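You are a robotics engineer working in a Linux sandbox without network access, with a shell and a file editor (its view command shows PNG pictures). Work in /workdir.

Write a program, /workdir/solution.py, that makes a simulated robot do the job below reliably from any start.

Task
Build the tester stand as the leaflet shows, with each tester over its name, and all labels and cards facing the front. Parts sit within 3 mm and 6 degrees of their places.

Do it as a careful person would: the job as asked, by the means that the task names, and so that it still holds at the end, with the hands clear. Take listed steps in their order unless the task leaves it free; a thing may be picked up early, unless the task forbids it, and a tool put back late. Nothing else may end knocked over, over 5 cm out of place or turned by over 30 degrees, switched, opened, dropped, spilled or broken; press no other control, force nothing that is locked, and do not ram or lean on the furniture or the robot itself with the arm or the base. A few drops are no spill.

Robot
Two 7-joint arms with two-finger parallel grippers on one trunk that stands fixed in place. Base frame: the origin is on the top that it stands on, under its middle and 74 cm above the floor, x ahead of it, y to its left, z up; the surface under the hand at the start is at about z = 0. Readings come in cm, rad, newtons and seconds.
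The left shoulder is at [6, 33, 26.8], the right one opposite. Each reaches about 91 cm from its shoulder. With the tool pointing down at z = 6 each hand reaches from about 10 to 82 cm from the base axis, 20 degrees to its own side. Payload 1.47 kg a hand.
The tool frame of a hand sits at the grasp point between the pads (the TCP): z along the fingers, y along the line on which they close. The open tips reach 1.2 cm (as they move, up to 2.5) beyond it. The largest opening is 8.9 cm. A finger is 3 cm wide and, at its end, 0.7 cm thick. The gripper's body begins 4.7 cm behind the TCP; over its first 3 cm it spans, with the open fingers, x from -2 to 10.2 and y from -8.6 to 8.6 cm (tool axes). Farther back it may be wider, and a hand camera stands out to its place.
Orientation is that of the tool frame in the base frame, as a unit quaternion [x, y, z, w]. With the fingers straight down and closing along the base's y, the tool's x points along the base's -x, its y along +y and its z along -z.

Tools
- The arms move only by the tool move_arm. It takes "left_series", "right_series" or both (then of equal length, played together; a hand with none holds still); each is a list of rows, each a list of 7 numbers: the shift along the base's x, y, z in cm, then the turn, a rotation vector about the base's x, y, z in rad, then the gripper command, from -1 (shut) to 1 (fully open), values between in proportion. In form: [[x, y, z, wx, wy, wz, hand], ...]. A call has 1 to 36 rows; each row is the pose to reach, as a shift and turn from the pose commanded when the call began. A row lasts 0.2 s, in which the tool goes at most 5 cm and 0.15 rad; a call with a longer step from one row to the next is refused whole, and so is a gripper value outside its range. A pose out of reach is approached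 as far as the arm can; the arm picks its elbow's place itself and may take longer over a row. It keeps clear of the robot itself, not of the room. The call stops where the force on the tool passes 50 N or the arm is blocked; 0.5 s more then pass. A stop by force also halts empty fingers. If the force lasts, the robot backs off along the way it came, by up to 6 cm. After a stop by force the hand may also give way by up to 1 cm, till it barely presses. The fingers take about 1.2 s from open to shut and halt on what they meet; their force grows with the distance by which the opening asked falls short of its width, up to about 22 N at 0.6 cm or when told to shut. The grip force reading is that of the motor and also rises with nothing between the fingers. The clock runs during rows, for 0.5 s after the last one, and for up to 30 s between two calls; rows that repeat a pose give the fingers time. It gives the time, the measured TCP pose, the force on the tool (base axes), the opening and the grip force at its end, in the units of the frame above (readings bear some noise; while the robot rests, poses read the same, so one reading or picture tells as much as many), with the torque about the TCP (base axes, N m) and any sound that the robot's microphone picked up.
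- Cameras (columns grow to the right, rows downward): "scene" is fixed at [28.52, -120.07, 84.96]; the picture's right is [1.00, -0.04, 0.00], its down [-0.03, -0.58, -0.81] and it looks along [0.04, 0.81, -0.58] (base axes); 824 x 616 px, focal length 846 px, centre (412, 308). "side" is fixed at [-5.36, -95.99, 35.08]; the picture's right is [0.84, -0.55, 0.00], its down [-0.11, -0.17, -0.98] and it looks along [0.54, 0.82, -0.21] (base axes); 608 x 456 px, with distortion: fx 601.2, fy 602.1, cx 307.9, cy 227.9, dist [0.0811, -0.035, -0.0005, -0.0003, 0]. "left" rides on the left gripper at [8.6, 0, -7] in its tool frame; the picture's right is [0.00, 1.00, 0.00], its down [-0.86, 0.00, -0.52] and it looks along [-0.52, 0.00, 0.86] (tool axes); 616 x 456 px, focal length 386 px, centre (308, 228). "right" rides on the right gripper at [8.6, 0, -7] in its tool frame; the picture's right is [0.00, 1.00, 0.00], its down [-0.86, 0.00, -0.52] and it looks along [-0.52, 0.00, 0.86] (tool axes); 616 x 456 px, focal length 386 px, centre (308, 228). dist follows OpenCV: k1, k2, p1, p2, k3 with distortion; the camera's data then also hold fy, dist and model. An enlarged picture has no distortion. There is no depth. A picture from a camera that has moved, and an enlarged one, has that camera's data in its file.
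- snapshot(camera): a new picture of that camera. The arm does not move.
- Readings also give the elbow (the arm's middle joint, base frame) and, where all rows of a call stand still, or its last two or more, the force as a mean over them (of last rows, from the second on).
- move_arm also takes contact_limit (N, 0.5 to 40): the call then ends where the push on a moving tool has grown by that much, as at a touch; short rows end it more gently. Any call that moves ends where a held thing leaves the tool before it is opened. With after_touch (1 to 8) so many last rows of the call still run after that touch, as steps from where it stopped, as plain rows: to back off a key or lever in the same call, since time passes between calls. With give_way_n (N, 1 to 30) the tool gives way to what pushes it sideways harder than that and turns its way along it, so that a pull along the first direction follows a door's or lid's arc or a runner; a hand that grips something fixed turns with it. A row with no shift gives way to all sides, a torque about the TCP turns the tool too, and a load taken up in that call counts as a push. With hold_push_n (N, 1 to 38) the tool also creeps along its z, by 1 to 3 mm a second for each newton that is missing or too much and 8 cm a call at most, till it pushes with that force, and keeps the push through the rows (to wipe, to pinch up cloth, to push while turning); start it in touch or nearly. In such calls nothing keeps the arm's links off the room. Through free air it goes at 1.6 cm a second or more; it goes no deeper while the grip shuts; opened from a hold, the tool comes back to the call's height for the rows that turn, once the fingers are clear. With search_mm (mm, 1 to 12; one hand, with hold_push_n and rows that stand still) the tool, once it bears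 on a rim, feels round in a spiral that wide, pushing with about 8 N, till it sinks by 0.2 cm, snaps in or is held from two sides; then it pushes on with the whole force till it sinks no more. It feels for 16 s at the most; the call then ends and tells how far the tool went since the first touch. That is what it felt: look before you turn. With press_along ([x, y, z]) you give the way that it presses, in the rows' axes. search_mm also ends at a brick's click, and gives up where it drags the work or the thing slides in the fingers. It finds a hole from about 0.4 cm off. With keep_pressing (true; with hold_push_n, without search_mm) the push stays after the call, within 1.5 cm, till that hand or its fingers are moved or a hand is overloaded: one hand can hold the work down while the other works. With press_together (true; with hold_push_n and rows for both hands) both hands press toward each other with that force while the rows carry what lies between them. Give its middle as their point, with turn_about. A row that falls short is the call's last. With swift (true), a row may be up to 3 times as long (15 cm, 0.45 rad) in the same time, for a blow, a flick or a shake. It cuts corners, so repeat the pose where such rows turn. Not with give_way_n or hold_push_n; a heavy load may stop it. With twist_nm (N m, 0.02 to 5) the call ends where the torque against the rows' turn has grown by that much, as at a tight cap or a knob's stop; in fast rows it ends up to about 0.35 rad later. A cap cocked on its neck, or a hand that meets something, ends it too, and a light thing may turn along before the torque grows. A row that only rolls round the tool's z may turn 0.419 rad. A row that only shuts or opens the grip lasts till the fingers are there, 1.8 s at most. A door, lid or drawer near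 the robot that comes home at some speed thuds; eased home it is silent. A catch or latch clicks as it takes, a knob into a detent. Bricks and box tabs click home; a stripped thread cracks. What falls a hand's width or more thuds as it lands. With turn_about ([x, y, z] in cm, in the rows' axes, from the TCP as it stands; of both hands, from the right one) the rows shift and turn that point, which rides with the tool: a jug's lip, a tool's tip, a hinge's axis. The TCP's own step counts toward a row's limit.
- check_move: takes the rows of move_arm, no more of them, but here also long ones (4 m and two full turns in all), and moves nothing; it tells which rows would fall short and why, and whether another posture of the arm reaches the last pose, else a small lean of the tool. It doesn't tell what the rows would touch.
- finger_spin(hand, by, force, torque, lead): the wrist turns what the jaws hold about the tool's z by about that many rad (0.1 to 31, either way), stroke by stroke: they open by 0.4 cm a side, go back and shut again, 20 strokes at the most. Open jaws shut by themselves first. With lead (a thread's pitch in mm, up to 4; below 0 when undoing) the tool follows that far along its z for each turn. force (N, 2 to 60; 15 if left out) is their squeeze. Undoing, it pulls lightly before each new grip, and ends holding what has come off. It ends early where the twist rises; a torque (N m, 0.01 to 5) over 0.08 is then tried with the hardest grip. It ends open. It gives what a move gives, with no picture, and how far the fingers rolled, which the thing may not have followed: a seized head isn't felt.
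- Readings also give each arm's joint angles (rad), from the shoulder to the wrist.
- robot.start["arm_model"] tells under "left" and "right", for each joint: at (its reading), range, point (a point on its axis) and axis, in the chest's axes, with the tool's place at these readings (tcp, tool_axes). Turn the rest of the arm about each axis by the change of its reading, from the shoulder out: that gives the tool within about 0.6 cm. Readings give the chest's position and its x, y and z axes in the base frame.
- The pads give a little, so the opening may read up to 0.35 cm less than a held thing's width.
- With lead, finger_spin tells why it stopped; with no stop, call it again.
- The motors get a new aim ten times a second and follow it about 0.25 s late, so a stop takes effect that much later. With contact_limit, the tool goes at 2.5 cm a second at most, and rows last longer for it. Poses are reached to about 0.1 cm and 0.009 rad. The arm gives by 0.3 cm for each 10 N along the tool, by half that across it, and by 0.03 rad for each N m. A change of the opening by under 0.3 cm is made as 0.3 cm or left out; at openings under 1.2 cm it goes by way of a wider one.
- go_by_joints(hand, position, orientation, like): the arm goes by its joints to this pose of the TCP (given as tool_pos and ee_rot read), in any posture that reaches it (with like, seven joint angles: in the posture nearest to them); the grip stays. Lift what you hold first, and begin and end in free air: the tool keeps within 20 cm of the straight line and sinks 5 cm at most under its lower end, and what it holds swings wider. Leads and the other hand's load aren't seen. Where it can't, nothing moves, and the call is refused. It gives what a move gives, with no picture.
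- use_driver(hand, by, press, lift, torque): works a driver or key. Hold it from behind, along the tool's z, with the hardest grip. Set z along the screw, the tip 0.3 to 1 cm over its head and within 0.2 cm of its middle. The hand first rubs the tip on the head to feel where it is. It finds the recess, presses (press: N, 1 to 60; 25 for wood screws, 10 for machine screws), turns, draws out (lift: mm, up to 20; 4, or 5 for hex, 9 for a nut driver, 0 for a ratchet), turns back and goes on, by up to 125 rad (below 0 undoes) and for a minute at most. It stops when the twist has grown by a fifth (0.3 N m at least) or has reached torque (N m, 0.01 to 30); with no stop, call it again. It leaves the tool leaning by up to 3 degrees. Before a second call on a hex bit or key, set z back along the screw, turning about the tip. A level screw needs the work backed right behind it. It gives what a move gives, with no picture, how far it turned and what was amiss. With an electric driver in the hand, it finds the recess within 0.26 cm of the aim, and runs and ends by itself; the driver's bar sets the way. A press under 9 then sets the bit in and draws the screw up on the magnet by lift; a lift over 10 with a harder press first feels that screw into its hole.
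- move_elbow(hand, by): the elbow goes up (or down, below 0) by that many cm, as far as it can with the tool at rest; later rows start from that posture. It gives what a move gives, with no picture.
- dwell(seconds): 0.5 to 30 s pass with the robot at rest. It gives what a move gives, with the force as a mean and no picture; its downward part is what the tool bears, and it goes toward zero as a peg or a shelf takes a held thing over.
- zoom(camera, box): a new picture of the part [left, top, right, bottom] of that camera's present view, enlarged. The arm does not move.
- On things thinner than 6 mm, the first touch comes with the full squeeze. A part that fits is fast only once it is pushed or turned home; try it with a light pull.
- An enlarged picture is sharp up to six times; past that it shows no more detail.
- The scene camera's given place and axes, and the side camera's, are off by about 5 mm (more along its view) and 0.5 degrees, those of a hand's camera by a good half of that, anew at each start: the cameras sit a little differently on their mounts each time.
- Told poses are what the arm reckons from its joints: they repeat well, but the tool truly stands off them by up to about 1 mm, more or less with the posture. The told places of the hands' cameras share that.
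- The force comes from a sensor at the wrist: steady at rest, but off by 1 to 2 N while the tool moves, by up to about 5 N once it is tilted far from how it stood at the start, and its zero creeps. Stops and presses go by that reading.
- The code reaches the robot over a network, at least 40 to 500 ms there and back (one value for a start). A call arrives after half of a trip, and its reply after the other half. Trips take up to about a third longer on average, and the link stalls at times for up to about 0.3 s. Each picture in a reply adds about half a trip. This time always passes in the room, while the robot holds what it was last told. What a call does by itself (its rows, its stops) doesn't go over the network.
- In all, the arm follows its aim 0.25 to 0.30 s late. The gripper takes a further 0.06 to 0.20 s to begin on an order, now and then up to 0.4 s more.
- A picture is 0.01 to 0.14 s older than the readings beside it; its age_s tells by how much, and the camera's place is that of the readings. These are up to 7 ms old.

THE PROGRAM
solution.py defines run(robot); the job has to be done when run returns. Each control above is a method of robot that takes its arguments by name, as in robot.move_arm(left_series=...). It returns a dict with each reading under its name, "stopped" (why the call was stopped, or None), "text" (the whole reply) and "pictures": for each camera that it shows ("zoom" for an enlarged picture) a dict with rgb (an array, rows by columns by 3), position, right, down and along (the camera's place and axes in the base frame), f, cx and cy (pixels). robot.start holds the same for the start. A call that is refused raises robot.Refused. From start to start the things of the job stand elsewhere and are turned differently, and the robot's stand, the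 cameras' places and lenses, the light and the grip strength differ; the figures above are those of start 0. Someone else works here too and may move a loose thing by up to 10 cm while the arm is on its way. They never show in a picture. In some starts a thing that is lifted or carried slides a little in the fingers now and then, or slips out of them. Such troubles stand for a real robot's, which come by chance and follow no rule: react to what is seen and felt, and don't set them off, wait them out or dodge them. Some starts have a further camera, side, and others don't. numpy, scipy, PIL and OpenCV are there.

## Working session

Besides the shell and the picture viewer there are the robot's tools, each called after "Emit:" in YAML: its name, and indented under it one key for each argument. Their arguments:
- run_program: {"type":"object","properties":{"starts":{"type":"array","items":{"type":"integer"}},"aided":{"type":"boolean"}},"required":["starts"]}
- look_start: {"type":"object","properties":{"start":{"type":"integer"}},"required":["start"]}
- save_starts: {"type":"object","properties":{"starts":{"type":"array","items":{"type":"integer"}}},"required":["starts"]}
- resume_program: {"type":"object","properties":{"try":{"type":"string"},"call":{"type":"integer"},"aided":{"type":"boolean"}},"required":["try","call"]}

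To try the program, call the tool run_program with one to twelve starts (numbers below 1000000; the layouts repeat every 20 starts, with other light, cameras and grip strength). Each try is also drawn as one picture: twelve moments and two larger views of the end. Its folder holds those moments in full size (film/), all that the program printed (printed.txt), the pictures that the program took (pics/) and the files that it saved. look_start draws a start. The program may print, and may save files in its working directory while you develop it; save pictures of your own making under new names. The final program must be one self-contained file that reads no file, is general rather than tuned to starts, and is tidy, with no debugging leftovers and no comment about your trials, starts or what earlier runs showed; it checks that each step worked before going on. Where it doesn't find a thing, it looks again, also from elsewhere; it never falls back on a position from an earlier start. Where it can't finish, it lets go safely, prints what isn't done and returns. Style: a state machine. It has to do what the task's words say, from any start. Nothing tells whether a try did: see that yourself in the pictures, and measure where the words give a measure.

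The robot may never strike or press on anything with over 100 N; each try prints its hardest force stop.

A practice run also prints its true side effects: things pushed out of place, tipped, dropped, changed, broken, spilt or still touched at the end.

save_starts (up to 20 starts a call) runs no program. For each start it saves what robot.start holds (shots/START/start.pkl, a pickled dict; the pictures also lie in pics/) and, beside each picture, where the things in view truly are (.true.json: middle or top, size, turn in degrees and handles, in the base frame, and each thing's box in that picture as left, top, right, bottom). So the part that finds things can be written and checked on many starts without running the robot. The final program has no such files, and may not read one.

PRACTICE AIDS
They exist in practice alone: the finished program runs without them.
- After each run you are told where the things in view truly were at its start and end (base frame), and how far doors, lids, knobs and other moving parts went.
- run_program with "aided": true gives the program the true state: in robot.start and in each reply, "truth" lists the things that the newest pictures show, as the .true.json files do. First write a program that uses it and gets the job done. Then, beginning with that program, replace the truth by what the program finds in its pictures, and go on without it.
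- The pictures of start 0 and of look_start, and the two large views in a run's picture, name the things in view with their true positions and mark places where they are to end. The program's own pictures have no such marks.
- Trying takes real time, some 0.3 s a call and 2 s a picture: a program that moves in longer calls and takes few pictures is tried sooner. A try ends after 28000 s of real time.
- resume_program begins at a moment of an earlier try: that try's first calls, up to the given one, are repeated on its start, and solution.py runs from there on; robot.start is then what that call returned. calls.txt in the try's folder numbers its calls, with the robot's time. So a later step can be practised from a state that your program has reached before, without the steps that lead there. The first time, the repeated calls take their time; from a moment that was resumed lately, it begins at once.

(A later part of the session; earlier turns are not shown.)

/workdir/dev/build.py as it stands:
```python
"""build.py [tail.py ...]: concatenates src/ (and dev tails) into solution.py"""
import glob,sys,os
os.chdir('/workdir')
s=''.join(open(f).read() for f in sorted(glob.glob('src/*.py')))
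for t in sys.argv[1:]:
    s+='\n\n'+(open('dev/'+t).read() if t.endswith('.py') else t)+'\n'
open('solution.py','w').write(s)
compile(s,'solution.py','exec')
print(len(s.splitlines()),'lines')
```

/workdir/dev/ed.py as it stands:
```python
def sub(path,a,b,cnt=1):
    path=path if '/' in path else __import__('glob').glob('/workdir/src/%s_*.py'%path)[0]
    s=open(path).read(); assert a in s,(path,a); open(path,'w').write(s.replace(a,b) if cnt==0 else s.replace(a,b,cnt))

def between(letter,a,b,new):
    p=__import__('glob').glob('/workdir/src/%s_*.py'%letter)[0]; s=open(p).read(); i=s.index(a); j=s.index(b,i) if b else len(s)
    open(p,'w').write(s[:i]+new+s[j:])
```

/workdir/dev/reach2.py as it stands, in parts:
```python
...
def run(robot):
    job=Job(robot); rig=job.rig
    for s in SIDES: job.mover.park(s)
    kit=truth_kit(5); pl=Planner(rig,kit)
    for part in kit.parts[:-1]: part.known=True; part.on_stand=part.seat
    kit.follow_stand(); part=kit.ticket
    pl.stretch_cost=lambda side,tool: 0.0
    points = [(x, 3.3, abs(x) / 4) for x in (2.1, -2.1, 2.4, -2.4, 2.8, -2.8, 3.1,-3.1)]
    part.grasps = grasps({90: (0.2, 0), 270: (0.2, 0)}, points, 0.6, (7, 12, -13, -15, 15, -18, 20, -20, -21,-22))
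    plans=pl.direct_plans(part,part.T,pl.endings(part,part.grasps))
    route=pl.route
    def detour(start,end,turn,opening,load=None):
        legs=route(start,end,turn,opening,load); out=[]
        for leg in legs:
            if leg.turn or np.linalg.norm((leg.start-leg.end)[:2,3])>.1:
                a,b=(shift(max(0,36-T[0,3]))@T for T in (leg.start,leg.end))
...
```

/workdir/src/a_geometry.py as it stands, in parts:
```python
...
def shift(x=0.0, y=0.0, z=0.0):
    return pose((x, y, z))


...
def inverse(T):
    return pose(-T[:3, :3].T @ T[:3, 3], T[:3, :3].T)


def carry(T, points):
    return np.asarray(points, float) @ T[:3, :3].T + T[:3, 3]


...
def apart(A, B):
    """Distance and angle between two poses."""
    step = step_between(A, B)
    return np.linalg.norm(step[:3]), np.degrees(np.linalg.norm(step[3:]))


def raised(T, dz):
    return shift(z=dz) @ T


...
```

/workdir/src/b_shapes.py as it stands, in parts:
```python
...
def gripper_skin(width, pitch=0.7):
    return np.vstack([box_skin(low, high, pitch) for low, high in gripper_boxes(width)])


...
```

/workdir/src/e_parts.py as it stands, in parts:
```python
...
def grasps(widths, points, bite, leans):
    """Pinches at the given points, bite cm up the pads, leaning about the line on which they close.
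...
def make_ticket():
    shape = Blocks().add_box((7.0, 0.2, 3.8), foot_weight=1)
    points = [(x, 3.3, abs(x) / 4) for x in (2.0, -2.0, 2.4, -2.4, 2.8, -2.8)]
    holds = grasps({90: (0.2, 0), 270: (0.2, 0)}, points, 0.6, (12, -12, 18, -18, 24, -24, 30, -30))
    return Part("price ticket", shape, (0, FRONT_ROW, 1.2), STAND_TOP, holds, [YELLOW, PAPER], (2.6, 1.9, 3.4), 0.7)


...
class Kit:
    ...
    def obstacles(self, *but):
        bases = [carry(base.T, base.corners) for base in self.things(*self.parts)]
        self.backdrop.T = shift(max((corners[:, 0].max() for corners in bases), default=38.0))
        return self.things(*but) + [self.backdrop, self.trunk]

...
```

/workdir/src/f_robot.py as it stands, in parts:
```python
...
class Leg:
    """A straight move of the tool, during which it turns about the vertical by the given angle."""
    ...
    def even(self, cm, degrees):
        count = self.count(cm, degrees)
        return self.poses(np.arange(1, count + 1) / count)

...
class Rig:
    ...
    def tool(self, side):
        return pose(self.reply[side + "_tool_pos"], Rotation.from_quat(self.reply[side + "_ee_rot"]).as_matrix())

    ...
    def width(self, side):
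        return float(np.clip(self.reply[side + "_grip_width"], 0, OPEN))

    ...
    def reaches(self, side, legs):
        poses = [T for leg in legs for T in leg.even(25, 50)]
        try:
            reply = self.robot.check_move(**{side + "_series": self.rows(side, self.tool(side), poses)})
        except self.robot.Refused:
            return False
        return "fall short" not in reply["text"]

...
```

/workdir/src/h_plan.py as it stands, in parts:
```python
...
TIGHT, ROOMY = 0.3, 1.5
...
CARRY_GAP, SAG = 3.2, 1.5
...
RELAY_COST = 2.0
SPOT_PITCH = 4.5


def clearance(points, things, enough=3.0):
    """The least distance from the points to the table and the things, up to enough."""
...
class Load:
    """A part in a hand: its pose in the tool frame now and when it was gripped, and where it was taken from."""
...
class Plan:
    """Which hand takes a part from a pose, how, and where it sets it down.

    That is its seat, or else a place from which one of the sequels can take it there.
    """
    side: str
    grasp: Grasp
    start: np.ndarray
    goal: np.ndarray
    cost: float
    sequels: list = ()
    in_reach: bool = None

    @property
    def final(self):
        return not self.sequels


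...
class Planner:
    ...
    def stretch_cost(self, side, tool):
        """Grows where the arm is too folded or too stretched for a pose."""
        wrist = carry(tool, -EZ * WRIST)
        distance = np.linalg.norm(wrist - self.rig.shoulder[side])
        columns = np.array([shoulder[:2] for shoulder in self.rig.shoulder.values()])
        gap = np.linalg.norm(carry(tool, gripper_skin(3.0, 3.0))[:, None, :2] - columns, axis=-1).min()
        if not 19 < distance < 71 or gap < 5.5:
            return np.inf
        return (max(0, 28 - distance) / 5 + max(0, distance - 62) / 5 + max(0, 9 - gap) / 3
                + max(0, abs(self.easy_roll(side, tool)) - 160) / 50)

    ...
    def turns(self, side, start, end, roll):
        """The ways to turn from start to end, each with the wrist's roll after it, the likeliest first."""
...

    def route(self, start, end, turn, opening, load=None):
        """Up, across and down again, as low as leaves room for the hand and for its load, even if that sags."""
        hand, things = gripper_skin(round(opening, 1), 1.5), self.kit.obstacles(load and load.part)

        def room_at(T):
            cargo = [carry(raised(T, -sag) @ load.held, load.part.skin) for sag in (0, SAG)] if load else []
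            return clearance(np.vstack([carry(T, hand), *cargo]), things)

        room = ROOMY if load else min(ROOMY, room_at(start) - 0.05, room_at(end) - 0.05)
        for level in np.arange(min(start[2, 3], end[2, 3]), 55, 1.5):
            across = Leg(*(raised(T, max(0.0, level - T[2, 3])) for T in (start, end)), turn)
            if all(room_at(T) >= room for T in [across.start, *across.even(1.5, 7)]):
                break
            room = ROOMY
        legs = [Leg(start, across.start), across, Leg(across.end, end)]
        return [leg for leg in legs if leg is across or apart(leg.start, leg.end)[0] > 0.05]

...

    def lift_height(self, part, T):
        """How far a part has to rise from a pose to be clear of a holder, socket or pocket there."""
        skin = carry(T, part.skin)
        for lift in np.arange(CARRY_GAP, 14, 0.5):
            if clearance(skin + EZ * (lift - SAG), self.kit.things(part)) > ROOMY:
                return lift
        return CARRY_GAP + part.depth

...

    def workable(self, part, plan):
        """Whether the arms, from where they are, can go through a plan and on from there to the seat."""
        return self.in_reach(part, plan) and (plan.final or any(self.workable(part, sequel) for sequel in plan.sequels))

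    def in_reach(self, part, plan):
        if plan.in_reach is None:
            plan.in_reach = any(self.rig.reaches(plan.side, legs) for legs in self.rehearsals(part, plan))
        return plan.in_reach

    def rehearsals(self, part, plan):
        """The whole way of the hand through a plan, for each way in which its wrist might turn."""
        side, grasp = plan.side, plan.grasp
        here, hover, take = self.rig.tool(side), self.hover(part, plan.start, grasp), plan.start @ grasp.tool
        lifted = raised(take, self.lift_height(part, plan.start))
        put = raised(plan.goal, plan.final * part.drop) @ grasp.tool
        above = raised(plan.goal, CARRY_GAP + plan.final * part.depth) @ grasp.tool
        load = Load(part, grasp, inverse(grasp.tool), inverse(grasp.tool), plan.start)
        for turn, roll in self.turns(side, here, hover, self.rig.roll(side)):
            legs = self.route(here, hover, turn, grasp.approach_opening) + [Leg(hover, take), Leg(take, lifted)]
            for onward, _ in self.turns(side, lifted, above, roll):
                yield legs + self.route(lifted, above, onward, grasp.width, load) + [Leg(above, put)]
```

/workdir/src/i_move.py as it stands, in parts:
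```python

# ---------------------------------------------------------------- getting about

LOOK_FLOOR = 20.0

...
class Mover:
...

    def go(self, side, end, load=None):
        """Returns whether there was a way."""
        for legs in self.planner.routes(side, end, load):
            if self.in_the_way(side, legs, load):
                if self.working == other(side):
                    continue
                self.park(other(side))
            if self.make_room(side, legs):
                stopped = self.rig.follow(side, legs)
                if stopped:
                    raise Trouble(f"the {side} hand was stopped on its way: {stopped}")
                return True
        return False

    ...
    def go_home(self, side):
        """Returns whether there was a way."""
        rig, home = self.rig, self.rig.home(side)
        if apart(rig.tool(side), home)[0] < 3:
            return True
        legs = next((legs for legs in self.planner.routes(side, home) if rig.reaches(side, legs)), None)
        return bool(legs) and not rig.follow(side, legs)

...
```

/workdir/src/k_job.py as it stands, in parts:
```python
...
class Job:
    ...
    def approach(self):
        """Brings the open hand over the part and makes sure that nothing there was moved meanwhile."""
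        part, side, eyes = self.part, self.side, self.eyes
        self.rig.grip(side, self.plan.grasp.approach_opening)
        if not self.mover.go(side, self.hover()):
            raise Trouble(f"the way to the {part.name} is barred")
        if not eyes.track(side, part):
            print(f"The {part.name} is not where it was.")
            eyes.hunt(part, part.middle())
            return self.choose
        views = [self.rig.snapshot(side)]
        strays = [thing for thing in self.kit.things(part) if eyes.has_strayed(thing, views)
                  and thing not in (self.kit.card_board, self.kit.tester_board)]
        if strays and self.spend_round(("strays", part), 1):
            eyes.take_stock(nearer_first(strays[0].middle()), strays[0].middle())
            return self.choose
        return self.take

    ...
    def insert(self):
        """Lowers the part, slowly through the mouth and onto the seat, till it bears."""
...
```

```bash
cd /workdir; cat runs/021_start5/reach.txt
```

```text
right, base
   R2.2 -90>-89/7 x-3.1 wr 77.3 ['4/11 other arm 9.5']
   R2.3 90>91/7 x3.1 wr 65.0 ['4/11 other arm 3.7', '4/18 other arm 3.7', '5/12 other arm 1.4', '5/19 other arm 1.4']
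   R2.6 90>91/-13 x-3.1 wr 80.0 ['4/11 t 7 at its 11.1', '4/18 t 7 at its 11.1', '5/12 arm is str 10.2', '5/19 arm is str 10.2']
   R2.7 -90>-89/-15 x2.8 wr 61.7 ['4/11 other arm 1.1']
   R2.7 -90>-89/7 x-2.8 wr 77.0 ['4/11 other arm 9.1']
   R2.7 -90>-89/12 x-2.4 wr 78.9 ['4/11 arm is str 9.6']
   R2.7 90>91/7 x2.8 wr 65.2 ['4/11 other arm 4.0', '4/18 other arm 4.0', '5/12 other arm 1.7', '5/19 other arm 1.7']
   R2.8 -90>-89/12 x-2.1 wr 78.6 ['4/11 arm is str 9.3']
   R2.8 -90>-89/12 x-2.8 wr 79.3 ['4/11 arm is str 9.9']
   R2.8 -90>-89/-13 x3.1 wr 62.3 ['4/11 other arm 1.1']
   R2.9 -90>-89/-18 x2.4 wr 60.8 ['4/11 other arm 0.9']
   R2.9 90>91/-15 x-2.8 wr 80.6 ['4/11 t 7 at its 11.3', '4/18 t 7 at its 11.3', '5/12 arm is str 10.5', '5/19 arm is str 10.5']
   R2.9 -90>-89/12 x-3.1 wr 79.6 ['4/11 arm is str 10.2']
   R3.0 90>91/-15 x-3.1 wr 80.9 ['4/11 t 7 at its 11.6', '4/18 t 7 at its 11.6', '5/12 arm is str 10.9', '5/19 arm is str 10.9']
   R3.1 -90>-89/-20 x2.4 wr 59.9 ['4/11 other arm 0.5']
   R3.4 -90>-89/-21 x2.4 wr 59.5 ['4/11 other arm 0.4']
   R3.4 90>91/12 x2.4 wr 63.4 ['4/11 other arm 3.7', '4/18 other arm 3.7', '5/12 other arm 1.4', '5/19 other arm 1.4']
   R3.4 90>91/12 x2.1 wr 63.7 ['4/11 other arm 4.2', '4/18 other arm 4.2', '5/12 other arm 1.6', '5/19 other arm 1.6']
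   R3.9 90>91/12 x2.8 wr 63.0 ['4/11 other arm 3.2', '4/18 other arm 3.2', '5/12 other arm 1.1', '5/19 other arm 1.1']
   R4.4 90>91/12 x3.1 wr 62.7 ['4/11 other arm 2.9', '4/18 other arm 2.9', '5/12 other arm 0.9', '5/19 other arm 0.9']
   R4.5 90>91/15 x2.1 wr 62.4 ['4/11 other arm 3.6', '4/18 other arm 3.6', '5/12 other arm 1.3', '5/19 other arm 1.3']
left, base
   L2.2 -90>-89/7 x-3.1 wr 18.1 ["9/11 robot's bo 19.5", 'OK']
   L2.3 90>91/7 x3.1 wr 15.4 ["2/8 robot's bo 0.6"]
   L2.6 90>91/-13 x-3.1 wr 19.6 ["6/8 robot's bo 19.1"]
   L2.7 -90>-89/-15 x2.8 wr 16.2 ["5/11 robot's bo 0.8", "5/18 robot's bo 0.8"]
   L2.7 -90>-89/7 x-2.8 wr 17.9 ["9/11 robot's bo 19.7", 'OK']
   L2.7 -90>-89/12 x-2.4 wr 18.9 ["9/11 robot's bo 19.7", "13/18 robot's bo 0.7"]
   L2.7 90>91/7 x2.8 wr 15.4 ["2/8 robot's bo 0.6"]
   L2.8 -90>-89/12 x-2.1 wr 18.7 ["9/11 robot's bo 19.7", "15/18 robot's bo 1.2"]
   L2.8 -90>-89/12 x-2.8 wr 19.1 ["9/11 robot's bo 19.4", '18/18 t 2, 7 at  2.5']
   L2.8 -90>-89/-13 x3.1 wr 16.0 ["5/11 robot's bo 0.4", "5/18 robot's bo 0.4"]
   L2.9 -90>-89/-18 x2.4 wr 16.5 ["5/11 robot's bo 0.5", "5/18 robot's bo 0.5"]
   L2.9 90>91/-15 x-2.8 wr 20.0 ["6/8 robot's bo 19.1"]
   L2.9 -90>-89/12 x-3.1 wr 19.3 ["9/11 robot's bo 19.1", '18/18 t 2, 7 at  3.4']
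   L3.0 90>91/-15 x-3.1 wr 20.2 ["6/8 robot's bo 18.8"]
   L3.1 -90>-89/-20 x2.4 wr 16.9 ["5/11 robot's bo 0.5", "5/18 robot's bo 0.5"]
   L3.4 -90>-89/-21 x2.4 wr 17.1 ["5/11 robot's bo 0.5", "5/18 robot's bo 0.5"]
   L3.4 90>91/12 x2.4 wr 15.7 ["2/8 robot's bo 0.6"]
   L3.4 90>91/12 x2.1 wr 15.6 ["2/8 robot's bo 0.7"]
   L3.9 90>91/12 x2.8 wr 15.8 ["3/8 robot's bo 8.2"]
   L4.4 90>91/12 x3.1 wr 15.9 ["3/8 robot's bo 8.2"]
   L4.5 90>91/15 x2.1 wr 16.0 ["3/8 robot's bo 8.2"]
right, detour
   R2.2 -90>-89/7 x-3.1 wr 77.3 ['5/15 arm is str 12.9']
   R2.3 90>91/7 x3.1 wr 65.0 ['5/15 t 7 at its 3.2', '5/22 t 7 at its 3.2', '7/16 other arm 0.8', '7/23 other arm 0.8']
   R2.6 90>91/-13 x-3.1 wr 80.0 ['5/15 t 7 at its 16.5', '5/22 t 7 at its 16.5', '6/16 arm is str 13.8', '6/23 arm is str 13.8']
   R2.7 -90>-89/-15 x2.8 wr 61.7 ['6/15 other arm 0.5']
   R2.7 -90>-89/7 x-2.8 wr 77.0 ['5/15 arm is str 12.5']
   R2.7 -90>-89/12 x-2.4 wr 78.9 ['5/15 arm is str 14.2']
   R2.7 90>91/7 x2.8 wr 65.2 ['5/15 t 7 at its 3.4', '5/22 t 7 at its 3.4', '7/16 other arm 0.8', '7/23 other arm 0.8']
   R2.8 -90>-89/12 x-2.1 wr 78.6 ['5/15 arm is str 14.0']
   R2.8 -90>-89/12 x-2.8 wr 79.3 ['5/15 arm is str 14.7']
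   R2.8 -90>-89/-13 x3.1 wr 62.3 ['6/15 other arm 0.5']
   R2.9 -90>-89/-18 x2.4 wr 60.8 ['6/15 other arm 0.5']
   R2.9 90>91/-15 x-2.8 wr 80.6 ['5/15 t 7 at its 16.8', '5/22 t 7 at its 16.8', '6/16 arm is str 14.0', '6/23 arm is str 14.0']
   R2.9 -90>-89/12 x-3.1 wr 79.6 ['5/15 arm is str 15.1']
   R3.0 90>91/-15 x-3.1 wr 80.9 ['5/15 t 7 at its 17.1', '5/22 t 7 at its 17.1', '6/16 arm is str 14.2', '6/23 arm is str 14.2']
   R3.1 -90>-89/-20 x2.4 wr 59.9 ['6/15 other arm 0.4']
   R3.4 -90>-89/-21 x2.4 wr 59.5 ['7/15 other arm 0.5']
   R3.4 90>91/12 x2.4 wr 63.4 ['5/15 t 7 at its 2.4', '5/22 t 7 at its 2.4', '7/16 other arm 0.8', '7/23 other arm 0.8']
   R3.4 90>91/12 x2.1 wr 63.7 ['5/15 t 7 at its 2.5', '5/22 t 7 at its 2.5', '7/16 other arm 0.8', '7/23 other arm 0.8']
   R3.9 90>91/12 x2.8 wr 63.0 ['5/15 t 7 at its 2.1', '5/22 t 7 at its 2.1', '7/16 other arm 0.7', '7/23 other arm 0.7']
   R4.4 90>91/12 x3.1 wr 62.7 ['5/15 t 7 at its 2.0', '5/22 t 7 at its 2.0', '7/16 other arm 0.6', '7/23 other arm 0.6']
   R4.5 90>91/15 x2.1 wr 62.4 ['5/15 t 7 at its 1.8', '5/22 t 7 at its 1.8', '7/16 other arm 0.7', '7/23 other arm 0.7']
left, detour
   L2.2 -90>-89/7 x-3.1 wr 18.1 ['OK', 'OK']
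   L2.3 90>91/7 x3.1 wr 15.4 ["4/12 robot's bo 0.5"]
   L2.6 90>91/-13 x-3.1 wr 19.6 ['OK']
   L2.7 -90>-89/-15 x2.8 wr 16.2 ["7/15 robot's bo 0.4", "7/22 robot's bo 0.4"]
   L2.7 -90>-89/7 x-2.8 wr 17.9 ['OK', 'OK']
   L2.7 -90>-89/12 x-2.4 wr 18.9 ["15/15 robot's bo 0.6", '19/22 t 2, 7 at  0.2']
   L2.7 90>91/7 x2.8 wr 15.4 ["4/12 robot's bo 0.5"]
   L2.8 -90>-89/12 x-2.1 wr 18.7 ["15/15 robot's bo 0.8", '22/22 t 2, 7 at  1.3']
   L2.8 -90>-89/12 x-2.8 wr 19.1 ['15/15 t 4, 7 at  0.9', '22/22 t 2, 7 at  2.5']
   L2.8 -90>-89/-13 x3.1 wr 16.0 ["7/15 robot's bo 0.4", "7/22 robot's bo 0.4"]
   L2.9 -90>-89/-18 x2.4 wr 16.5 ["7/15 robot's bo 0.4", "7/22 robot's bo 0.4"]
   L2.9 90>91/-15 x-2.8 wr 20.0 ['12/12 t 2, 4 at  1.3']
   L2.9 -90>-89/12 x-3.1 wr 19.3 ['15/15 t 4, 7 at  1.3', '22/22 t 2, 7 at  3.4']
   L3.0 90>91/-15 x-3.1 wr 20.2 ['12/12 t 2, 4 at  2.1']
   L3.1 -90>-89/-20 x2.4 wr 16.9 ["7/15 robot's bo 0.4", "7/22 robot's bo 0.4"]
   L3.4 -90>-89/-21 x2.4 wr 17.1 ["8/15 robot's bo 9.5", "8/22 robot's bo 9.5"]
   L3.4 90>91/12 x2.4 wr 15.7 ["4/12 robot's bo 0.5"]
   L3.4 90>91/12 x2.1 wr 15.6 ["4/12 robot's bo 0.5"]
   L3.9 90>91/12 x2.8 wr 15.8 ["5/12 robot's bo 8.2"]
   L4.4 90>91/12 x3.1 wr 15.9 ["5/12 robot's bo 8.2"]
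   L4.5 90>91/15 x2.1 wr 16.0 ["5/12 robot's bo 8.2"]
```

```bash
cd /workdir; cat dev/ed.py; cat > /tmp/e.py <<'E'
import sys; sys.path.insert(0,'dev')
from ed import *
between('h','    def route(self, start','    def lift_height','''    def route(self, start, end, turn, berth, opening, load):
        """Up, across (at least berth ahead of the trunk) and down again.

        It runs as low as leaves room for the hand and for its load, even if that sags.
        """
        hand, things = gripper_skin(round(opening, 1), 1.5), self.kit.obstacles(load and load.part)

        def room_at(T):
            cargo = [carry(raised(T, -sag) @ load.held, load.part.skin) for sag in (0, SAG)] if load else []
            return clearance(np.vstack([carry(T, hand), *cargo]), things)

        room = ROOMY if load else min(ROOMY, room_at(start) - 0.05, room_at(end) - 0.05)
        for level in np.arange(min(start[2, 3], end[2, 3]), 55, 1.5):
            risen = [raised(T, max(0.0, level - T[2, 3])) for T in (start, end)]
            middle = Leg(*(shift(max(0.0, berth - T[0, 3])) @ T for T in risen), turn)
            across = [Leg(risen[0], middle.start), middle, Leg(middle.end, risen[1])]
            if all(room_at(T) >= room for leg in across for T in leg.even(1.5, 7)):
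                break
            room = ROOMY
        legs = [Leg(start, risen[0]), *across, Leg(risen[1], end)]
        return [leg for leg in legs if leg is middle or apart(leg.start, leg.end)[0] > 0.05]

    def routes(self, side, start, end, roll, opening, load=None):
        """The ways from start to end, the likeliest first, each with the wrist's roll after it."""
        berths = [0.0] + [WIDE_BERTH] * bool(min(start[0, 3], end[0, 3]) < WIDE_BERTH - 5)
        for berth, (turn, after) in itertools.product(berths, self.turns(side, start, end, roll)):
            yield self.route(start, end, turn, berth, opening, load), after

    def routes_from_here(self, side, end, load=None):
        return self.routes(side, self.rig.tool(side), end, self.rig.roll(side), self.rig.width(side), load)

''')
between('h','    def workable(self','\n\n# ---------------------------------------------------------------- getting about' if False else None,'') if False else None
s=open('src/h_plan.py').read()
i=s.index('    def in_reach(self, part, plan):')
s=s[:i]+'''    def in_reach(self, part, plan):
        if not plan.rehearsed:
            plan.rehearsed, plan.roll = True, self.rehearse(part, plan)
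        return plan.roll is not None

    def rehearse(self, part, plan):
        """The wrist's roll over the part from which its arm can go through the whole of a plan, or None."""
        rig, side, grasp = self.rig, plan.side, plan.grasp
        hover, take = self.hover(part, plan.start, grasp), plan.start @ grasp.tool
        lifted = raised(take, self.lift_height(part, plan.start))
        put = raised(plan.goal, plan.final * part.drop) @ grasp.tool
        above = raised(plan.goal, CARRY_GAP + plan.final * part.depth) @ grasp.tool
        load, tried = Load(part, grasp, inverse(grasp.tool), inverse(grasp.tool), plan.start), set()
        for legs, roll in self.routes(side, rig.tool(side), hover, rig.roll(side), grasp.approach_opening):
            legs += [Leg(hover, take), Leg(take, lifted)]
            if roll not in tried and rig.reaches(side, legs):
                tried.add(roll)
                if any(rig.reaches(side, legs + onward + [Leg(above, put)])
                       for onward, _ in self.routes(side, lifted, above, roll, grasp.width, load)):
                    return roll
        return None
'''
open('src/h_plan.py','w').write(s)
sub('h','    in_reach: bool = None\n','    rehearsed: bool = False\n    roll: float = None\n')
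sub('h','SPOT_PITCH = 4.5\n','SPOT_PITCH = 4.5\nWIDE_BERTH = 36.0\n')
sub('h','not 19 < distance < 71','not 17 < distance < 71')
sub('i','''    def go(self, side, end, load=None):
        """Returns whether there was a way."""
        for legs in self.planner.routes(side, end, load):
            if self''','''    def go(self, side, end, load=None, roll=None):
        """Returns whether there was a way, and if a roll is given, one that leaves the wrist so."""
        for legs, after in self.planner.routes_from_here(side, end, load):
            if roll is not None and abs(after - roll) > 180:
                continue
            if self''')
sub('i','legs = next((legs for legs in self.planner.routes(side, home) if','legs = next((legs for legs, _ in self.planner.routes_from_here(side, home) if')
sub('k','self.mover.go(side, self.hover())','self.mover.go(side, self.hover(), roll=self.plan.roll)')
sub('e','''(2.0, -2.0, 2.4, -2.4, 2.8, -2.8)]
    holds = grasps({90: (0.2, 0), 270: (0.2, 0)}, points, 0.6, (12, -12, 18, -18, 24, -24, 30, -30))''','''(2.0, -2.0, 2.4, -2.4, 2.8, -2.8, 3.1, -3.1)]
    holds = grasps({90: (0.2, 0), 270: (0.2, 0)}, points, 0.6, (7, -7, 12, -12, 15, -15, 18, -18, 24, -24, 30, -30))''')
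sub('e','(x, 3.3, abs(x) / 4)','(x, 3.3, x * x / 8)')
E
python3 /tmp/e.py; grep -n "rehearsals\|\.routes(\|\.route(" src/* dev/*.py; python3 dev/build.py reach.py "LAYOUTS=range(20); ONLY=['price ticket']"
```

```text
def sub(path,a,b,cnt=1):
    path=path if '/' in path else __import__('glob').glob('/workdir/src/%s_*.py'%path)[0]
    s=open(path).read(); assert a in s,(path,a); open(path,'w').write(s.replace(a,b) if cnt==0 else s.replace(a,b,cnt))

def between(letter,a,b,new):
    p=__import__('glob').glob('/workdir/src/%s_*.py'%letter)[0]; s=open(p).read(); i=s.index(a); j=s.index(b,i) if b else len(s)
    open(p,'w').write(s[:i]+new+s[j:])
src/h_plan.py:136:            yield self.route(start, end, turn, berth, opening, load), after
src/h_plan.py:139:        return self.routes(side, self.rig.tool(side), end, self.rig.roll(side), self.rig.width(side), load)
src/h_plan.py:259:        for legs, roll in self.routes(side, rig.tool(side), hover, rig.roll(side), grasp.approach_opening):
src/h_plan.py:264:                       for onward, _ in self.routes(side, lifted, above, roll, grasp.width, load)):
dev/keep_013.py:1175:            yield self.route(start, end, turn, self.rig.width(side), load)
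dev/keep_013.py:1273:            legs = self.route(here, hover, turn, grasp.approach_opening) + [Leg(hover, take), Leg(take, lifted)]
dev/keep_013.py:1275:                if self.rig.reaches(side, legs + self.route(lifted, above, onward, grasp.width, load) + [Leg(above, put)]):
dev/keep_013.py:1303:        for legs in self.planner.routes(side, end, load):
dev/keep_013.py:1329:        for legs in self.planner.routes(side, home):
dev/p5.py:10:                legs=next(pl.routes(side,T))
dev/reach2.py:26:            for legs in pl.rehearsals(part,p):
2241 lines
```

Emit:
run_program:
  starts: [5]

```text
start 5: the program ran to its end; ended at 110 s after 78 calls; force stops 0; side effects: none; picture: runs/022_start5/film.png
truly, at the start (base frame, cm): tester stand middle [23.4, 13.5, 1.2], turned -89.0 degrees; plinth middle [22.1, -5.2, 2.2], turned -148.0 degrees; night lotion tester middle [31.6, -15.1, 5.9], turned 87.0 degrees; hand lotion tester middle [21.7, -17.5, 5.4], turned -85.0 degrees; foot talc tester middle [30.5, -7.4, 4.8], turned -85.0 degrees; grooved post middle [26.0, 43.0, 5.8], turned -90.0 degrees; grooved post middle [26.0, 30.0, 5.8], turned -90.0 degrees; header card middle [32.7, 36.5, 9.3], turned -90.0 degrees; price ticket middle [20.7, 36.5, 2.7], turned -90.0 degrees; baby t-shirt middle [49.1, 12.9, 3.8], its own corners (two of the hem, then the upper outer ends) [[44.3, 9.4, 0.6], [47.6, 10.8, 0.6], [57.3, 7.9, 1.1], [45.5, 22.2, 0.5]], the middle of its top edge [57.2, 17.4, 1.1], 24% lying open; linen basket middle [48.5, 14.0, 3.5], turned -90.0 degrees; card board middle [26.5, 36.5, 1.9], turned -90.0 degrees; tester stand leaflet middle [54.7, -24.9, 13.3], turned -95.0 degrees; tester board middle [26.1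, -12.3, 0.3], turned -85.0 degrees
truly, at the end (base frame, cm): tester stand middle [23.4, 13.5, 1.2], turned -89.0 degrees; plinth middle [22.1, -5.2, 2.2], turned -148.0 degrees; night lotion tester middle [31.6, -15.1, 5.9], turned 87.0 degrees; hand lotion tester middle [21.7, -17.5, 5.4], turned -85.0 degrees; foot talc tester middle [30.5, -7.4, 4.8], turned -85.0 degrees; grooved post middle [26.0, 43.0, 5.8], turned -90.0 degrees; grooved post middle [26.0, 30.0, 5.8], turned -90.0 degrees; header card middle [32.7, 36.5, 9.3], turned -90.0 degrees; price ticket middle [20.7, 36.5, 2.7], turned -90.0 degrees; pump head middle [26.0, -62.0, 18.9], turned -90.0 degrees; screw collar middle [26.0, -60.0, 13.5], turned -90.0 degrees; lotion pump middle [26.0, -60.0, 12.0], turned -90.0 degrees; bulk lotion bottle middle [26.0, -60.0, 6.9], turned -90.0 degrees; card board middle [26.5, 36.5, 1.9], turned -90.0 degrees; tester stand leaflet middle [54.7, -24.9, 13.3], turned -95.0 degrees
```

```bash
cd /workdir; cat runs/022_start5/reach.txt runs/022_start5/printed.txt
```

```text
0 .
1 .
2 .
3 .
4 .
5 pr[9] L6.4 -90>-89/7
6 .
7 .
8 .
9 .
10 .
11 .
12 .
13 .
14 .
15 .
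16 .
17 .
18 .
19 .
```

```bash
cd /workdir; python3 dev/build.py dbg.py; cat dev/lg.py
```

```text
2321 lines
"""lg.py run from to [pattern]: compact log between call numbers"""
import sys,re
run,a,b=sys.argv[1],int(sys.argv[2]),int(sys.argv[3]); skip=sys.argv[4] if len(sys.argv)>4 else None
n=0; last=None; cnt=0
for l in open('/workdir/runs/'+run+'/log.txt'):
    m=re.match(r'\s*#(\d+)',l)
    if m: n=int(m.group(1))
    if not a<=n<=b or (skip and re.search(skip,l)): continue
    l=l.strip().replace('the force on the tool changed by as much as','touch').replace('stopped in ','')
    l=re.sub(r' +',' ',l)
    if ' short ' in l[:14]:
        cnt+=1
        if cnt>2: continue
        l=re.sub(r'(row \d+)(, \d+)+',r'\1..',l).replace('hand would fall short: ','')
    else:
        if cnt>2: print('   (%d shorts)'%cnt)
        cnt=0
    print(l[:165])
```

Emit:
run_program:
  starts: [25,24,33]
  aided: true

```text
start 25: the program ran to its end; ended at 1207 s after 782 calls; force stops 0; side effects: none; picture: runs/023_start25/film.png
truly, at the start (base frame, cm): tester stand middle [23.4, 13.6, 1.2], turned -89.0 degrees; plinth middle [22.1, -5.2, 2.2], turned -148.0 degrees; night lotion tester middle [31.6, -15.1, 5.9], turned 87.0 degrees; hand lotion tester middle [21.7, -17.5, 5.4], turned -85.0 degrees; foot talc tester middle [30.5, -7.4, 4.8], turned -85.0 degrees; grooved post middle [26.0, 43.0, 5.8], turned -90.0 degrees; grooved post middle [26.0, 30.0, 5.8], turned -90.0 degrees; header card middle [32.7, 36.5, 9.3], turned -90.0 degrees; price ticket middle [20.7, 36.5, 2.7], turned -90.0 degrees; baby t-shirt middle [49.1, 13.0, 3.8], its own corners (two of the hem, then the upper outer ends) [[44.3, 9.4, 0.6], [47.6, 10.8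, 0.6], [57.3, 7.9, 1.1], [45.5, 22.2, 0.5]], the middle of its top edge [57.2, 17.5, 1.1], 24% lying open; linen basket middle [48.5, 14.0, 3.5], turned -90.0 degrees; tester stand leaflet middle [54.7, -24.8, 13.3], turned -95.0 degrees; card board middle [26.5, 36.5, 1.9], turned -90.0 degrees; tester board middle [26.1, -12.3, 0.3], turned -85.0 degrees
truly, at the end (base frame, cm): tester stand middle [23.4, 13.6, 1.2], turned -89.0 degrees; plinth middle [23.2, 13.6, 3.2], turned -89.0 degrees; night lotion tester middle [23.2, 13.6, 8.6], turned -90.0 degrees; hand lotion tester middle [23.1, 20.8, 5.7], turned -89.0 degrees; foot talc tester middle [23.3, 6.3, 5.1], turned -90.0 degrees; grooved post middle [27.5, 22.8, 5.4], turned -88.0 degrees; grooved post middle [27.7, 4.4, 5.4], turned -89.0 degrees; header card middle [27.6, 13.6, 10.9], turned -89.0 degrees; price ticket middle [19.0, 13.4, 3.1], turned -89.0 degrees; pump head middle [26.0, -62.0, 18.9], turned -90.0 degrees; screw collar middle [26.0, -60.0, 13.5], turned -90.0 degrees; lotion pump middle [26.0, -60.0, 12.0], turned -90.0 degrees; bulk lotion bottle middle [26.0, -60.0, 6.9], turned -90.0 degrees; card board middle [26.5, 36.5, 1.9], turned -90.0 degrees; tester stand leaflet middle [54.7, -24.8, 13.3], turned -95.0 degrees
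Trouble: row 1 steps farther than a row can; nothing moved.
The tester stand is built.

start 24: the program ran to its end; ended at 1046 s after 776 calls; force stops 0; side effects: none; picture: runs/023_start24/film.png
truly, at the start (base frame, cm): tester stand middle [22.6, -2.9, 1.2], turned -78.0 degrees; plinth middle [17.1, -22.3, 2.2], turned 140.0 degrees; night lotion tester middle [29.3, -31.7, 5.9], turned -94.0 degrees; hand lotion tester middle [19.8, -31.1, 5.4], turned -94.0 degrees; foot talc tester middle [29.9, -22.4, 4.8], turned -94.0 degrees; grooved post middle [26.2, 29.5, 5.8], turned -90.0 degrees; grooved post middle [26.2, 16.5, 5.8], turned -90.0 degrees; header card middle [32.9, 23.0, 9.3], turned -90.0 degrees; price ticket middle [20.9, 23.0, 2.7], turned -90.0 degrees; baby t-shirt middle [49.1, -2.1, 3.8], its own corners (two of the hem, then the upper outer ends) [[44.3, -5.6, 0.6], [47.6, -4.2, 0.6], [57.3, -7.1, 1.1], [45.5, 7.2, 0.5]], the middle of its top edge [57.2, 2.4, 1.1], 24% lying open; linen basket middle [48.5, -1.0, 3.5], turned -90.0 degrees; card board middle [26.7, 23.0, 1.9], turned -90.0 degrees; tester stand leaflet middle [47.9, -39.7, 13.3], turned -97.0 degrees; tester board middle [24.9, -26.6, 0.3], turned -94.0 degrees
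truly, at the end (base frame, cm): tester stand middle [22.6, -2.9, 1.2], turned -78.0 degrees; plinth middle [22.4, -3.0, 3.2], turned -78.0 degrees; night lotion tester middle [22.5, -3.0, 8.6], turned -80.0 degrees; hand lotion tester middle [20.9, 4.1, 5.7], turned -78.0 degrees; foot talc tester middle [24.0, -10.0, 5.1], turned -79.0 degrees; grooved post middle [24.9, 6.9, 5.4], turned -80.0 degrees; grooved post middle [28.7, -11.0, 5.4], turned -78.0 degrees; header card middle [26.8, -2.1, 10.9], turned -78.0 degrees; price ticket middle [18.3, -3.7, 3.1], turned -78.0 degrees; tester stand leaflet middle [47.9, -39.7, 13.3], turned -97.0 degrees; pump head middle [26.0, -77.0, 18.9], turned -90.0 degrees; screw collar middle [26.0, -75.0, 13.5], turned -90.0 degrees; lotion pump middle [26.0, -75.0, 12.0], turned -90.0 degrees; bulk lotion bottle middle [26.0, -75.0, 6.9], turned -90.0 degrees
The tester stand is built.

start 33: the program ran to its end; ended at 1398 s after 811 calls; force stops 0; side effects: none; picture: runs/023_start33/film.png
truly, at the start (base frame, cm): tester stand middle [26.5, 2.4, 1.2], turned -92.0 degrees; plinth middle [17.4, -15.1, 2.1], turned 154.0 degrees; night lotion tester middle [30.2, -28.2, 5.9], turned -96.0 degrees; hand lotion tester middle [23.6, -29.0, 5.4], turned -101.0 degrees; foot talc tester middle [32.1, -20.1, 4.8], turned -142.0 degrees; grooved post middle [26.1, 33.3, 5.8], turned -91.0 degrees; grooved post middle [25.8, 20.3, 5.8], turned -91.0 degrees; header card middle [32.6, 26.7, 9.3], turned -91.0 degrees; price ticket middle [20.6, 27.0, 2.7], turned -91.0 degrees; baby t-shirt middle [49.1, 2.9, 3.8], its own corners (two of the hem, then the upper outer ends) [[44.3, -0.6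, 0.6], [47.6, 0.8, 0.6], [57.3, -2.1, 1.1], [45.5, 12.2, 0.5]], the middle of its top edge [57.2, 7.4, 1.1], 24% lying open; linen basket middle [48.5, 4.0, 3.5], turned -90.0 degrees; tester stand leaflet middle [49.7, -39.9, 13.3], turned -91.0 degrees; tester board middle [25.9, -22.9, 0.3], turned -96.0 degrees; card board middle [26.4, 26.8, 1.9], turned -91.0 degrees
truly, at the end (base frame, cm): tester stand middle [26.5, 2.4, 1.2], turned -92.0 degrees; plinth middle [26.3, 2.4, 3.2], turned -92.0 degrees; night lotion tester middle [26.3, 2.4, 8.6], turned -93.0 degrees; hand lotion tester middle [29.4, -12.0, 1.1], turned -100.0 degrees; foot talc tester middle [26.1, -4.8, 5.1], turned -93.0 degrees; grooved post middle [31.0, 11.5, 5.4], turned 89.0 degrees; grooved post middle [30.4, -6.8, 5.4], turned -93.0 degrees; header card middle [30.7, 2.2, 10.9], turned -92.0 degrees; price ticket middle [20.6, 27.0, 2.7], turned -91.0 degrees; pump head middle [26.0, -72.0, 18.9], turned -90.0 degrees; screw collar middle [26.0, -70.0, 13.5], turned -90.0 degrees; lotion pump middle [26.0, -70.0, 12.0], turned -90.0 degrees; tester stand leaflet middle [49.7, -39.9, 13.3], turned -91.0 degrees; bulk lotion bottle middle [26.0, -70.0, 6.9], turned -90.0 degrees; card board middle [26.4, 26.8, 1.9], turned -91.0 degrees
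Trouble: the left hand was stopped on its way: stopped in row 12 (left hand): the held thing left the tool; the commanded pose is now the measured one.
Trouble: the right hand was stopped on its way: stopped in row 13 (right hand): the held thing left the tool; the commanded pose is now the measured one.
Trouble: no hand can take the hand lotion.
Trouble: no hand can take the hand lotion.
Trouble: no hand can take the hand lotion.
Trouble: no hand can take the hand lotion.
Trouble: no hand can take the hand lotion.
Trouble: no hand can take the hand lotion.
Trouble: no hand can take the hand lotion.
Trouble: no hand can take the hand lotion.
Not done: hand lotion, price ticket.
```

```bash
cd /workdir; grep -n "TROUBLE" -B6 -A3 runs/023_start25/log.txt | cut -c1-200; echo; grep -n "TROUBLE" runs/023_start33/log.txt | cut -c1-150; python3 dev/lg.py 023_start33 540 700 "XX" | head -70
```

```text
310-    #668 measure_seated stand  -> False [23.37 13.52 -0.02] y-89.2 t0.2 err [-0.03 -0.08 -0.02] dyaw -0.2 sup [0.95, 0.98, 0.89, 0.9]
311-  on stand [ 0.    0.01  0.05  0.06 -0.11 -0.48]
312-#668 t=1028 rt=699 CHOOSE hand lotion
313-#668 t=1028 rt=699 LOCATE price ticket
314-      #669 short right hand would fall short: row 1 (row 1: the arm would meet the other arm; short by 1.0 cm and 0.0 rad; another posture of the arm reaches the last 
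315-      #670 short right hand would fall short: row 1 (row 1: the arm would meet the other arm; short by 5.5 cm and 0.0 rad; another posture of the arm reaches the last 
316:  TROUBLE row 1 steps farther than a row can; nothing moved
317-#678 t=1047 rt=706 RECOVER price ticket
318-#678 t=1047 rt=706 CHOOSE price ticket
319-#678 t=1047 rt=706 LOCATE price ticket

153:  TROUBLE the left hand was stopped on its way: stopped in row 12 (left hand): the held thing left the tool; the commanded pose is now the measure
301:  TROUBLE the right hand was stopped on its way: stopped in row 13 (right hand): the held thing left the tool; the commanded pose is now the measu
311:  TROUBLE no hand can take the hand lotion
320:  TROUBLE no hand can take the hand lotion
329:  TROUBLE no hand can take the hand lotion
338:  TROUBLE no hand can take the hand lotion
347:  TROUBLE no hand can take the hand lotion
356:  TROUBLE no hand can take the hand lotion
365:  TROUBLE no hand can take the hand lotion
374:  TROUBLE no hand can take the hand lotion
#552 measure_load foot talc left -> True [25.94 -4.77 2.86] y-91.5 t0.1 err [-0.15 -0.07 -0. ] dyaw 1.5 ttilt 1 sup [1.0, 1.0, 0.82, 0.91, 0.95, 1.0]
#552 measure_load stand left -> True [26.36 2.39 -0.01] y-91.9 t0.2 err [-0.14 -0. -0.01] dyaw 0.1 sup [0.91, 0.99, 0.9, 0.91, 0.99, 0.99]
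miss 0.034 held-nominal [ 0.02 0.03 0.04 -0.78 0.47 -0.59]
#554 t=802 rt=552 INSERT foot talc
#555 move_arm left [25.43, -4.81, 8.69] F [0.0, 0.0, 0.4] w 4.03 row 21 (left hand): touch
left -0.02
#555 t=806 rt=555 RELEASE foot talc
#557 move_arm left [25.43, -4.81, 15.03] F [0.1, -0.1, 0.1] w 5.12
#557 t=811 rt=557 VERIFY foot talc
#563 measure_seated foot talc -> True [25.97 -4.83 0.92] y-91.6 t0.2 err [-0.13 -0.04 0.06] dyaw 1.4 sup [0.99, 1.0, 0.85, 0.95]
#563 measure_seated stand -> False [26.36 2.39 -0.01] y-91.9 t0.2 err [-0.14 -0. -0.01] dyaw 0.1 sup [0.98, 1.0, 0.86, 0.9]
on stand [0.01 0.05 0.02 0.12 0.28 0.37]
#563 t=814 rt=561 CHOOSE foot talc
#563 t=814 rt=561 LOCATE hand lotion
#568 track hand lotion right -> True [ 23.68 -28.91 0.64] y79.0 t0.1 err [0.09 0.09 0.1 ] dyaw -180.0 sup [0.98]
#574 track hand lotion right -> True [ 23.57 -28.91 0.62] y78.8 t0.1 err [-0.02 0.08 0.08] dyaw 179.8 sup [1.0]
#574 ink hand lotion 0.088
#574 t=839 rt=572 MAKE_PLAN hand lotion
#575 short right row 1.. (row 1: the arm would meet the robot's body; short by 13.2 cm and 0.209 rad; another posture of the arm reaches
plan left cost 3.1 w 2.0 yaw 79>45 lean -15 relay [ 27.87 -16.19 0.6 ] y-135.0 t0.0
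#582 t=848 rt=589 APPROACH hand lotion
#586 track hand lotion left -> True [ 23.56 -29.1 0.66] y-101.2 t0.2 err [-0.03 -0.09 0.12] dyaw -0.2 sup [0.99]
#587 t=867 rt=594 TAKE hand lotion
#589 move_arm left [23.6, -28.82, 8.96] F [-0.2, 0.4, 0.0] w 3.8
#590 track hand lotion left -> True [ 23.57 -29.11 0.7 ] y-101.0 t0.2 err [-0.02 -0.09 0.16] dyaw 0.0 sup [1.0]
width 2.12 held-nominal [-0.08 0.04 0.04 -0.23 -0.3 -0.22]
#592 t=876 rt=598 LIFT hand lotion
#593 move_arm left [23.6, -28.86, 12.32] F [-0.5, 0.0, -0.6] w 2.12
#594 check_load hand lotion left -> True [ 23.56 -29.14 3.95] y-101.4 t0.3 err [-0.12 -0.12 0.21] dyaw -0.4 sup [1.0]
weight 0.4
#594 t=878 rt=600 CARRY hand lotion
#596 t=881 rt=602 SET_DOWN hand lotion
#597 check_load hand lotion left -> True [ 27.9 -16.15 3.76] y-134.5 t0.3 err [-0.11 -0.17 0.22] dyaw 0.5 sup [0.99]
#599 move_arm left [28.01, -16.04, 9.66] F [0.1, -0.1, -0.2] w 2.12
#600 move_arm left [28.02, -16.0, 9.14] F [0.2, -0.2, -0.1] w 2.12 row 9 (left hand): touch w
#602 move_arm left [27.95, -16.06, 15.7] F [0.3, 0.4, 0.0] w 3.0
#602 t=892 rt=609 CHOOSE hand lotion
#602 t=892 rt=609 LOCATE hand lotion
#607 track hand lotion right -> True [ 28. -15.99 0.61] y-134.6 t0.1 err [0.01 0.11 0.07] dyaw 0.4 sup [1.0]
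#610 track hand lotion right -> True [ 27.97 -15.99 0.62] y-134.8 t0.1 err [-0.02 0.1 0.08] dyaw 0.2 sup [0.99]
#610 ink hand lotion 0.087
#610 t=906 rt=616 MAKE_PLAN hand lotion
plan right cost 1.0 w 3.9 yaw -45>-2 lean 35 final
#614 t=911 rt=619 APPROACH hand lotion
#618 track hand lotion right -> True [ 27.96 -15.95 0.64] y-134.9 t0.1 err [-0.03 0.15 0.1 ] dyaw 0.1 sup [1.0]
#619 t=918 rt=622 TAKE hand lotion
#621 move_arm right [27.75, -15.7, 8.72] F [-0.1, -0.7, 0.1] w 5.71
#622 track hand lotion right -> True [ 27.98 -15.99 0.6 ] y-135.5 t0.1 err [-0.01 0.1 0.06] dyaw -0.5 sup [0.91]
width 3.84 held-nominal [-0.01 -0.06 -0. 0.35 -0.12 0.48]
#623 t=926 rt=626 LIFT hand lotion
#624 move_arm right [27.72, -15.7, 11.94] F [-0.2, -0.5, -0.4] w 3.84
#625 check_load hand lotion right -> True [ 27.92 -15.92 3.82] y-135.3 t1.3 err [0.02 0.02 0.08] dyaw -0.3 ttilt 1 sup [0.97]
weight 0.5
#625 t=928 rt=629 CARRY hand lotion
#627 move_arm right [26.81, -3.04, 30.0] F [-0.5, 0.2, 0.6] w 0.44 row 13 (right hand): the held thing left the tool; the commanded
TROUBLE the right hand was stopped on its way: row 13 (right hand): the held thing left the tool; the commanded pose is now the measured one
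#627 t=932 rt=632 RECOVER hand lotion
#643 search hand lotion -> True [ 24.79 -11.22 1.22] y80.3 t91.8 err [ 0.18 -0.03 -0.04] dyaw -179.7 ttilt 91 sup 0.94 cpu 25
#643 t=945 rt=671 CHOOSE hand lotion
#643 t=945 rt=671 LOCATE hand lotion
#646 track hand lotion right -> True [ 24.77 -11.12 1.21] y80.4 t91.7 err [ 0.16 0.07 -0.03] dyaw -179.6 ttilt 91 sup [0.98]
#658 inspect hand lotion -> None [ 24.67 -11.14 1.26] y80.4 t90.7 err [0.06 0.05 0.09] dyaw -179.6 ttilt 91 sup [0.99, 1.0, 0.99]
#661 track hand lotion right -> True [ 24.72 -11.14 1.22] y80.4 t90.8 err [0.12 0.04 0.05] dyaw -179.6 ttilt 91 sup [1.0]
#661 ink hand lotion 0.082
#661 t=1003 rt=691 MAKE_PLAN hand lotion
TROUBLE no hand can take the hand lotion
#664 t=1009 rt=711 RECOVER hand lotion
#664 t=1009 rt=711 CHOOSE hand lotion
#664 t=1009 rt=711 LOCATE hand lotion
#667 track hand lotion right -> True [ 24.73 -11.13 1.27] y-99.7 t91.4 err [0.12 0.05 0.05] dyaw 0.3 ttilt 91 sup [1.0]
```

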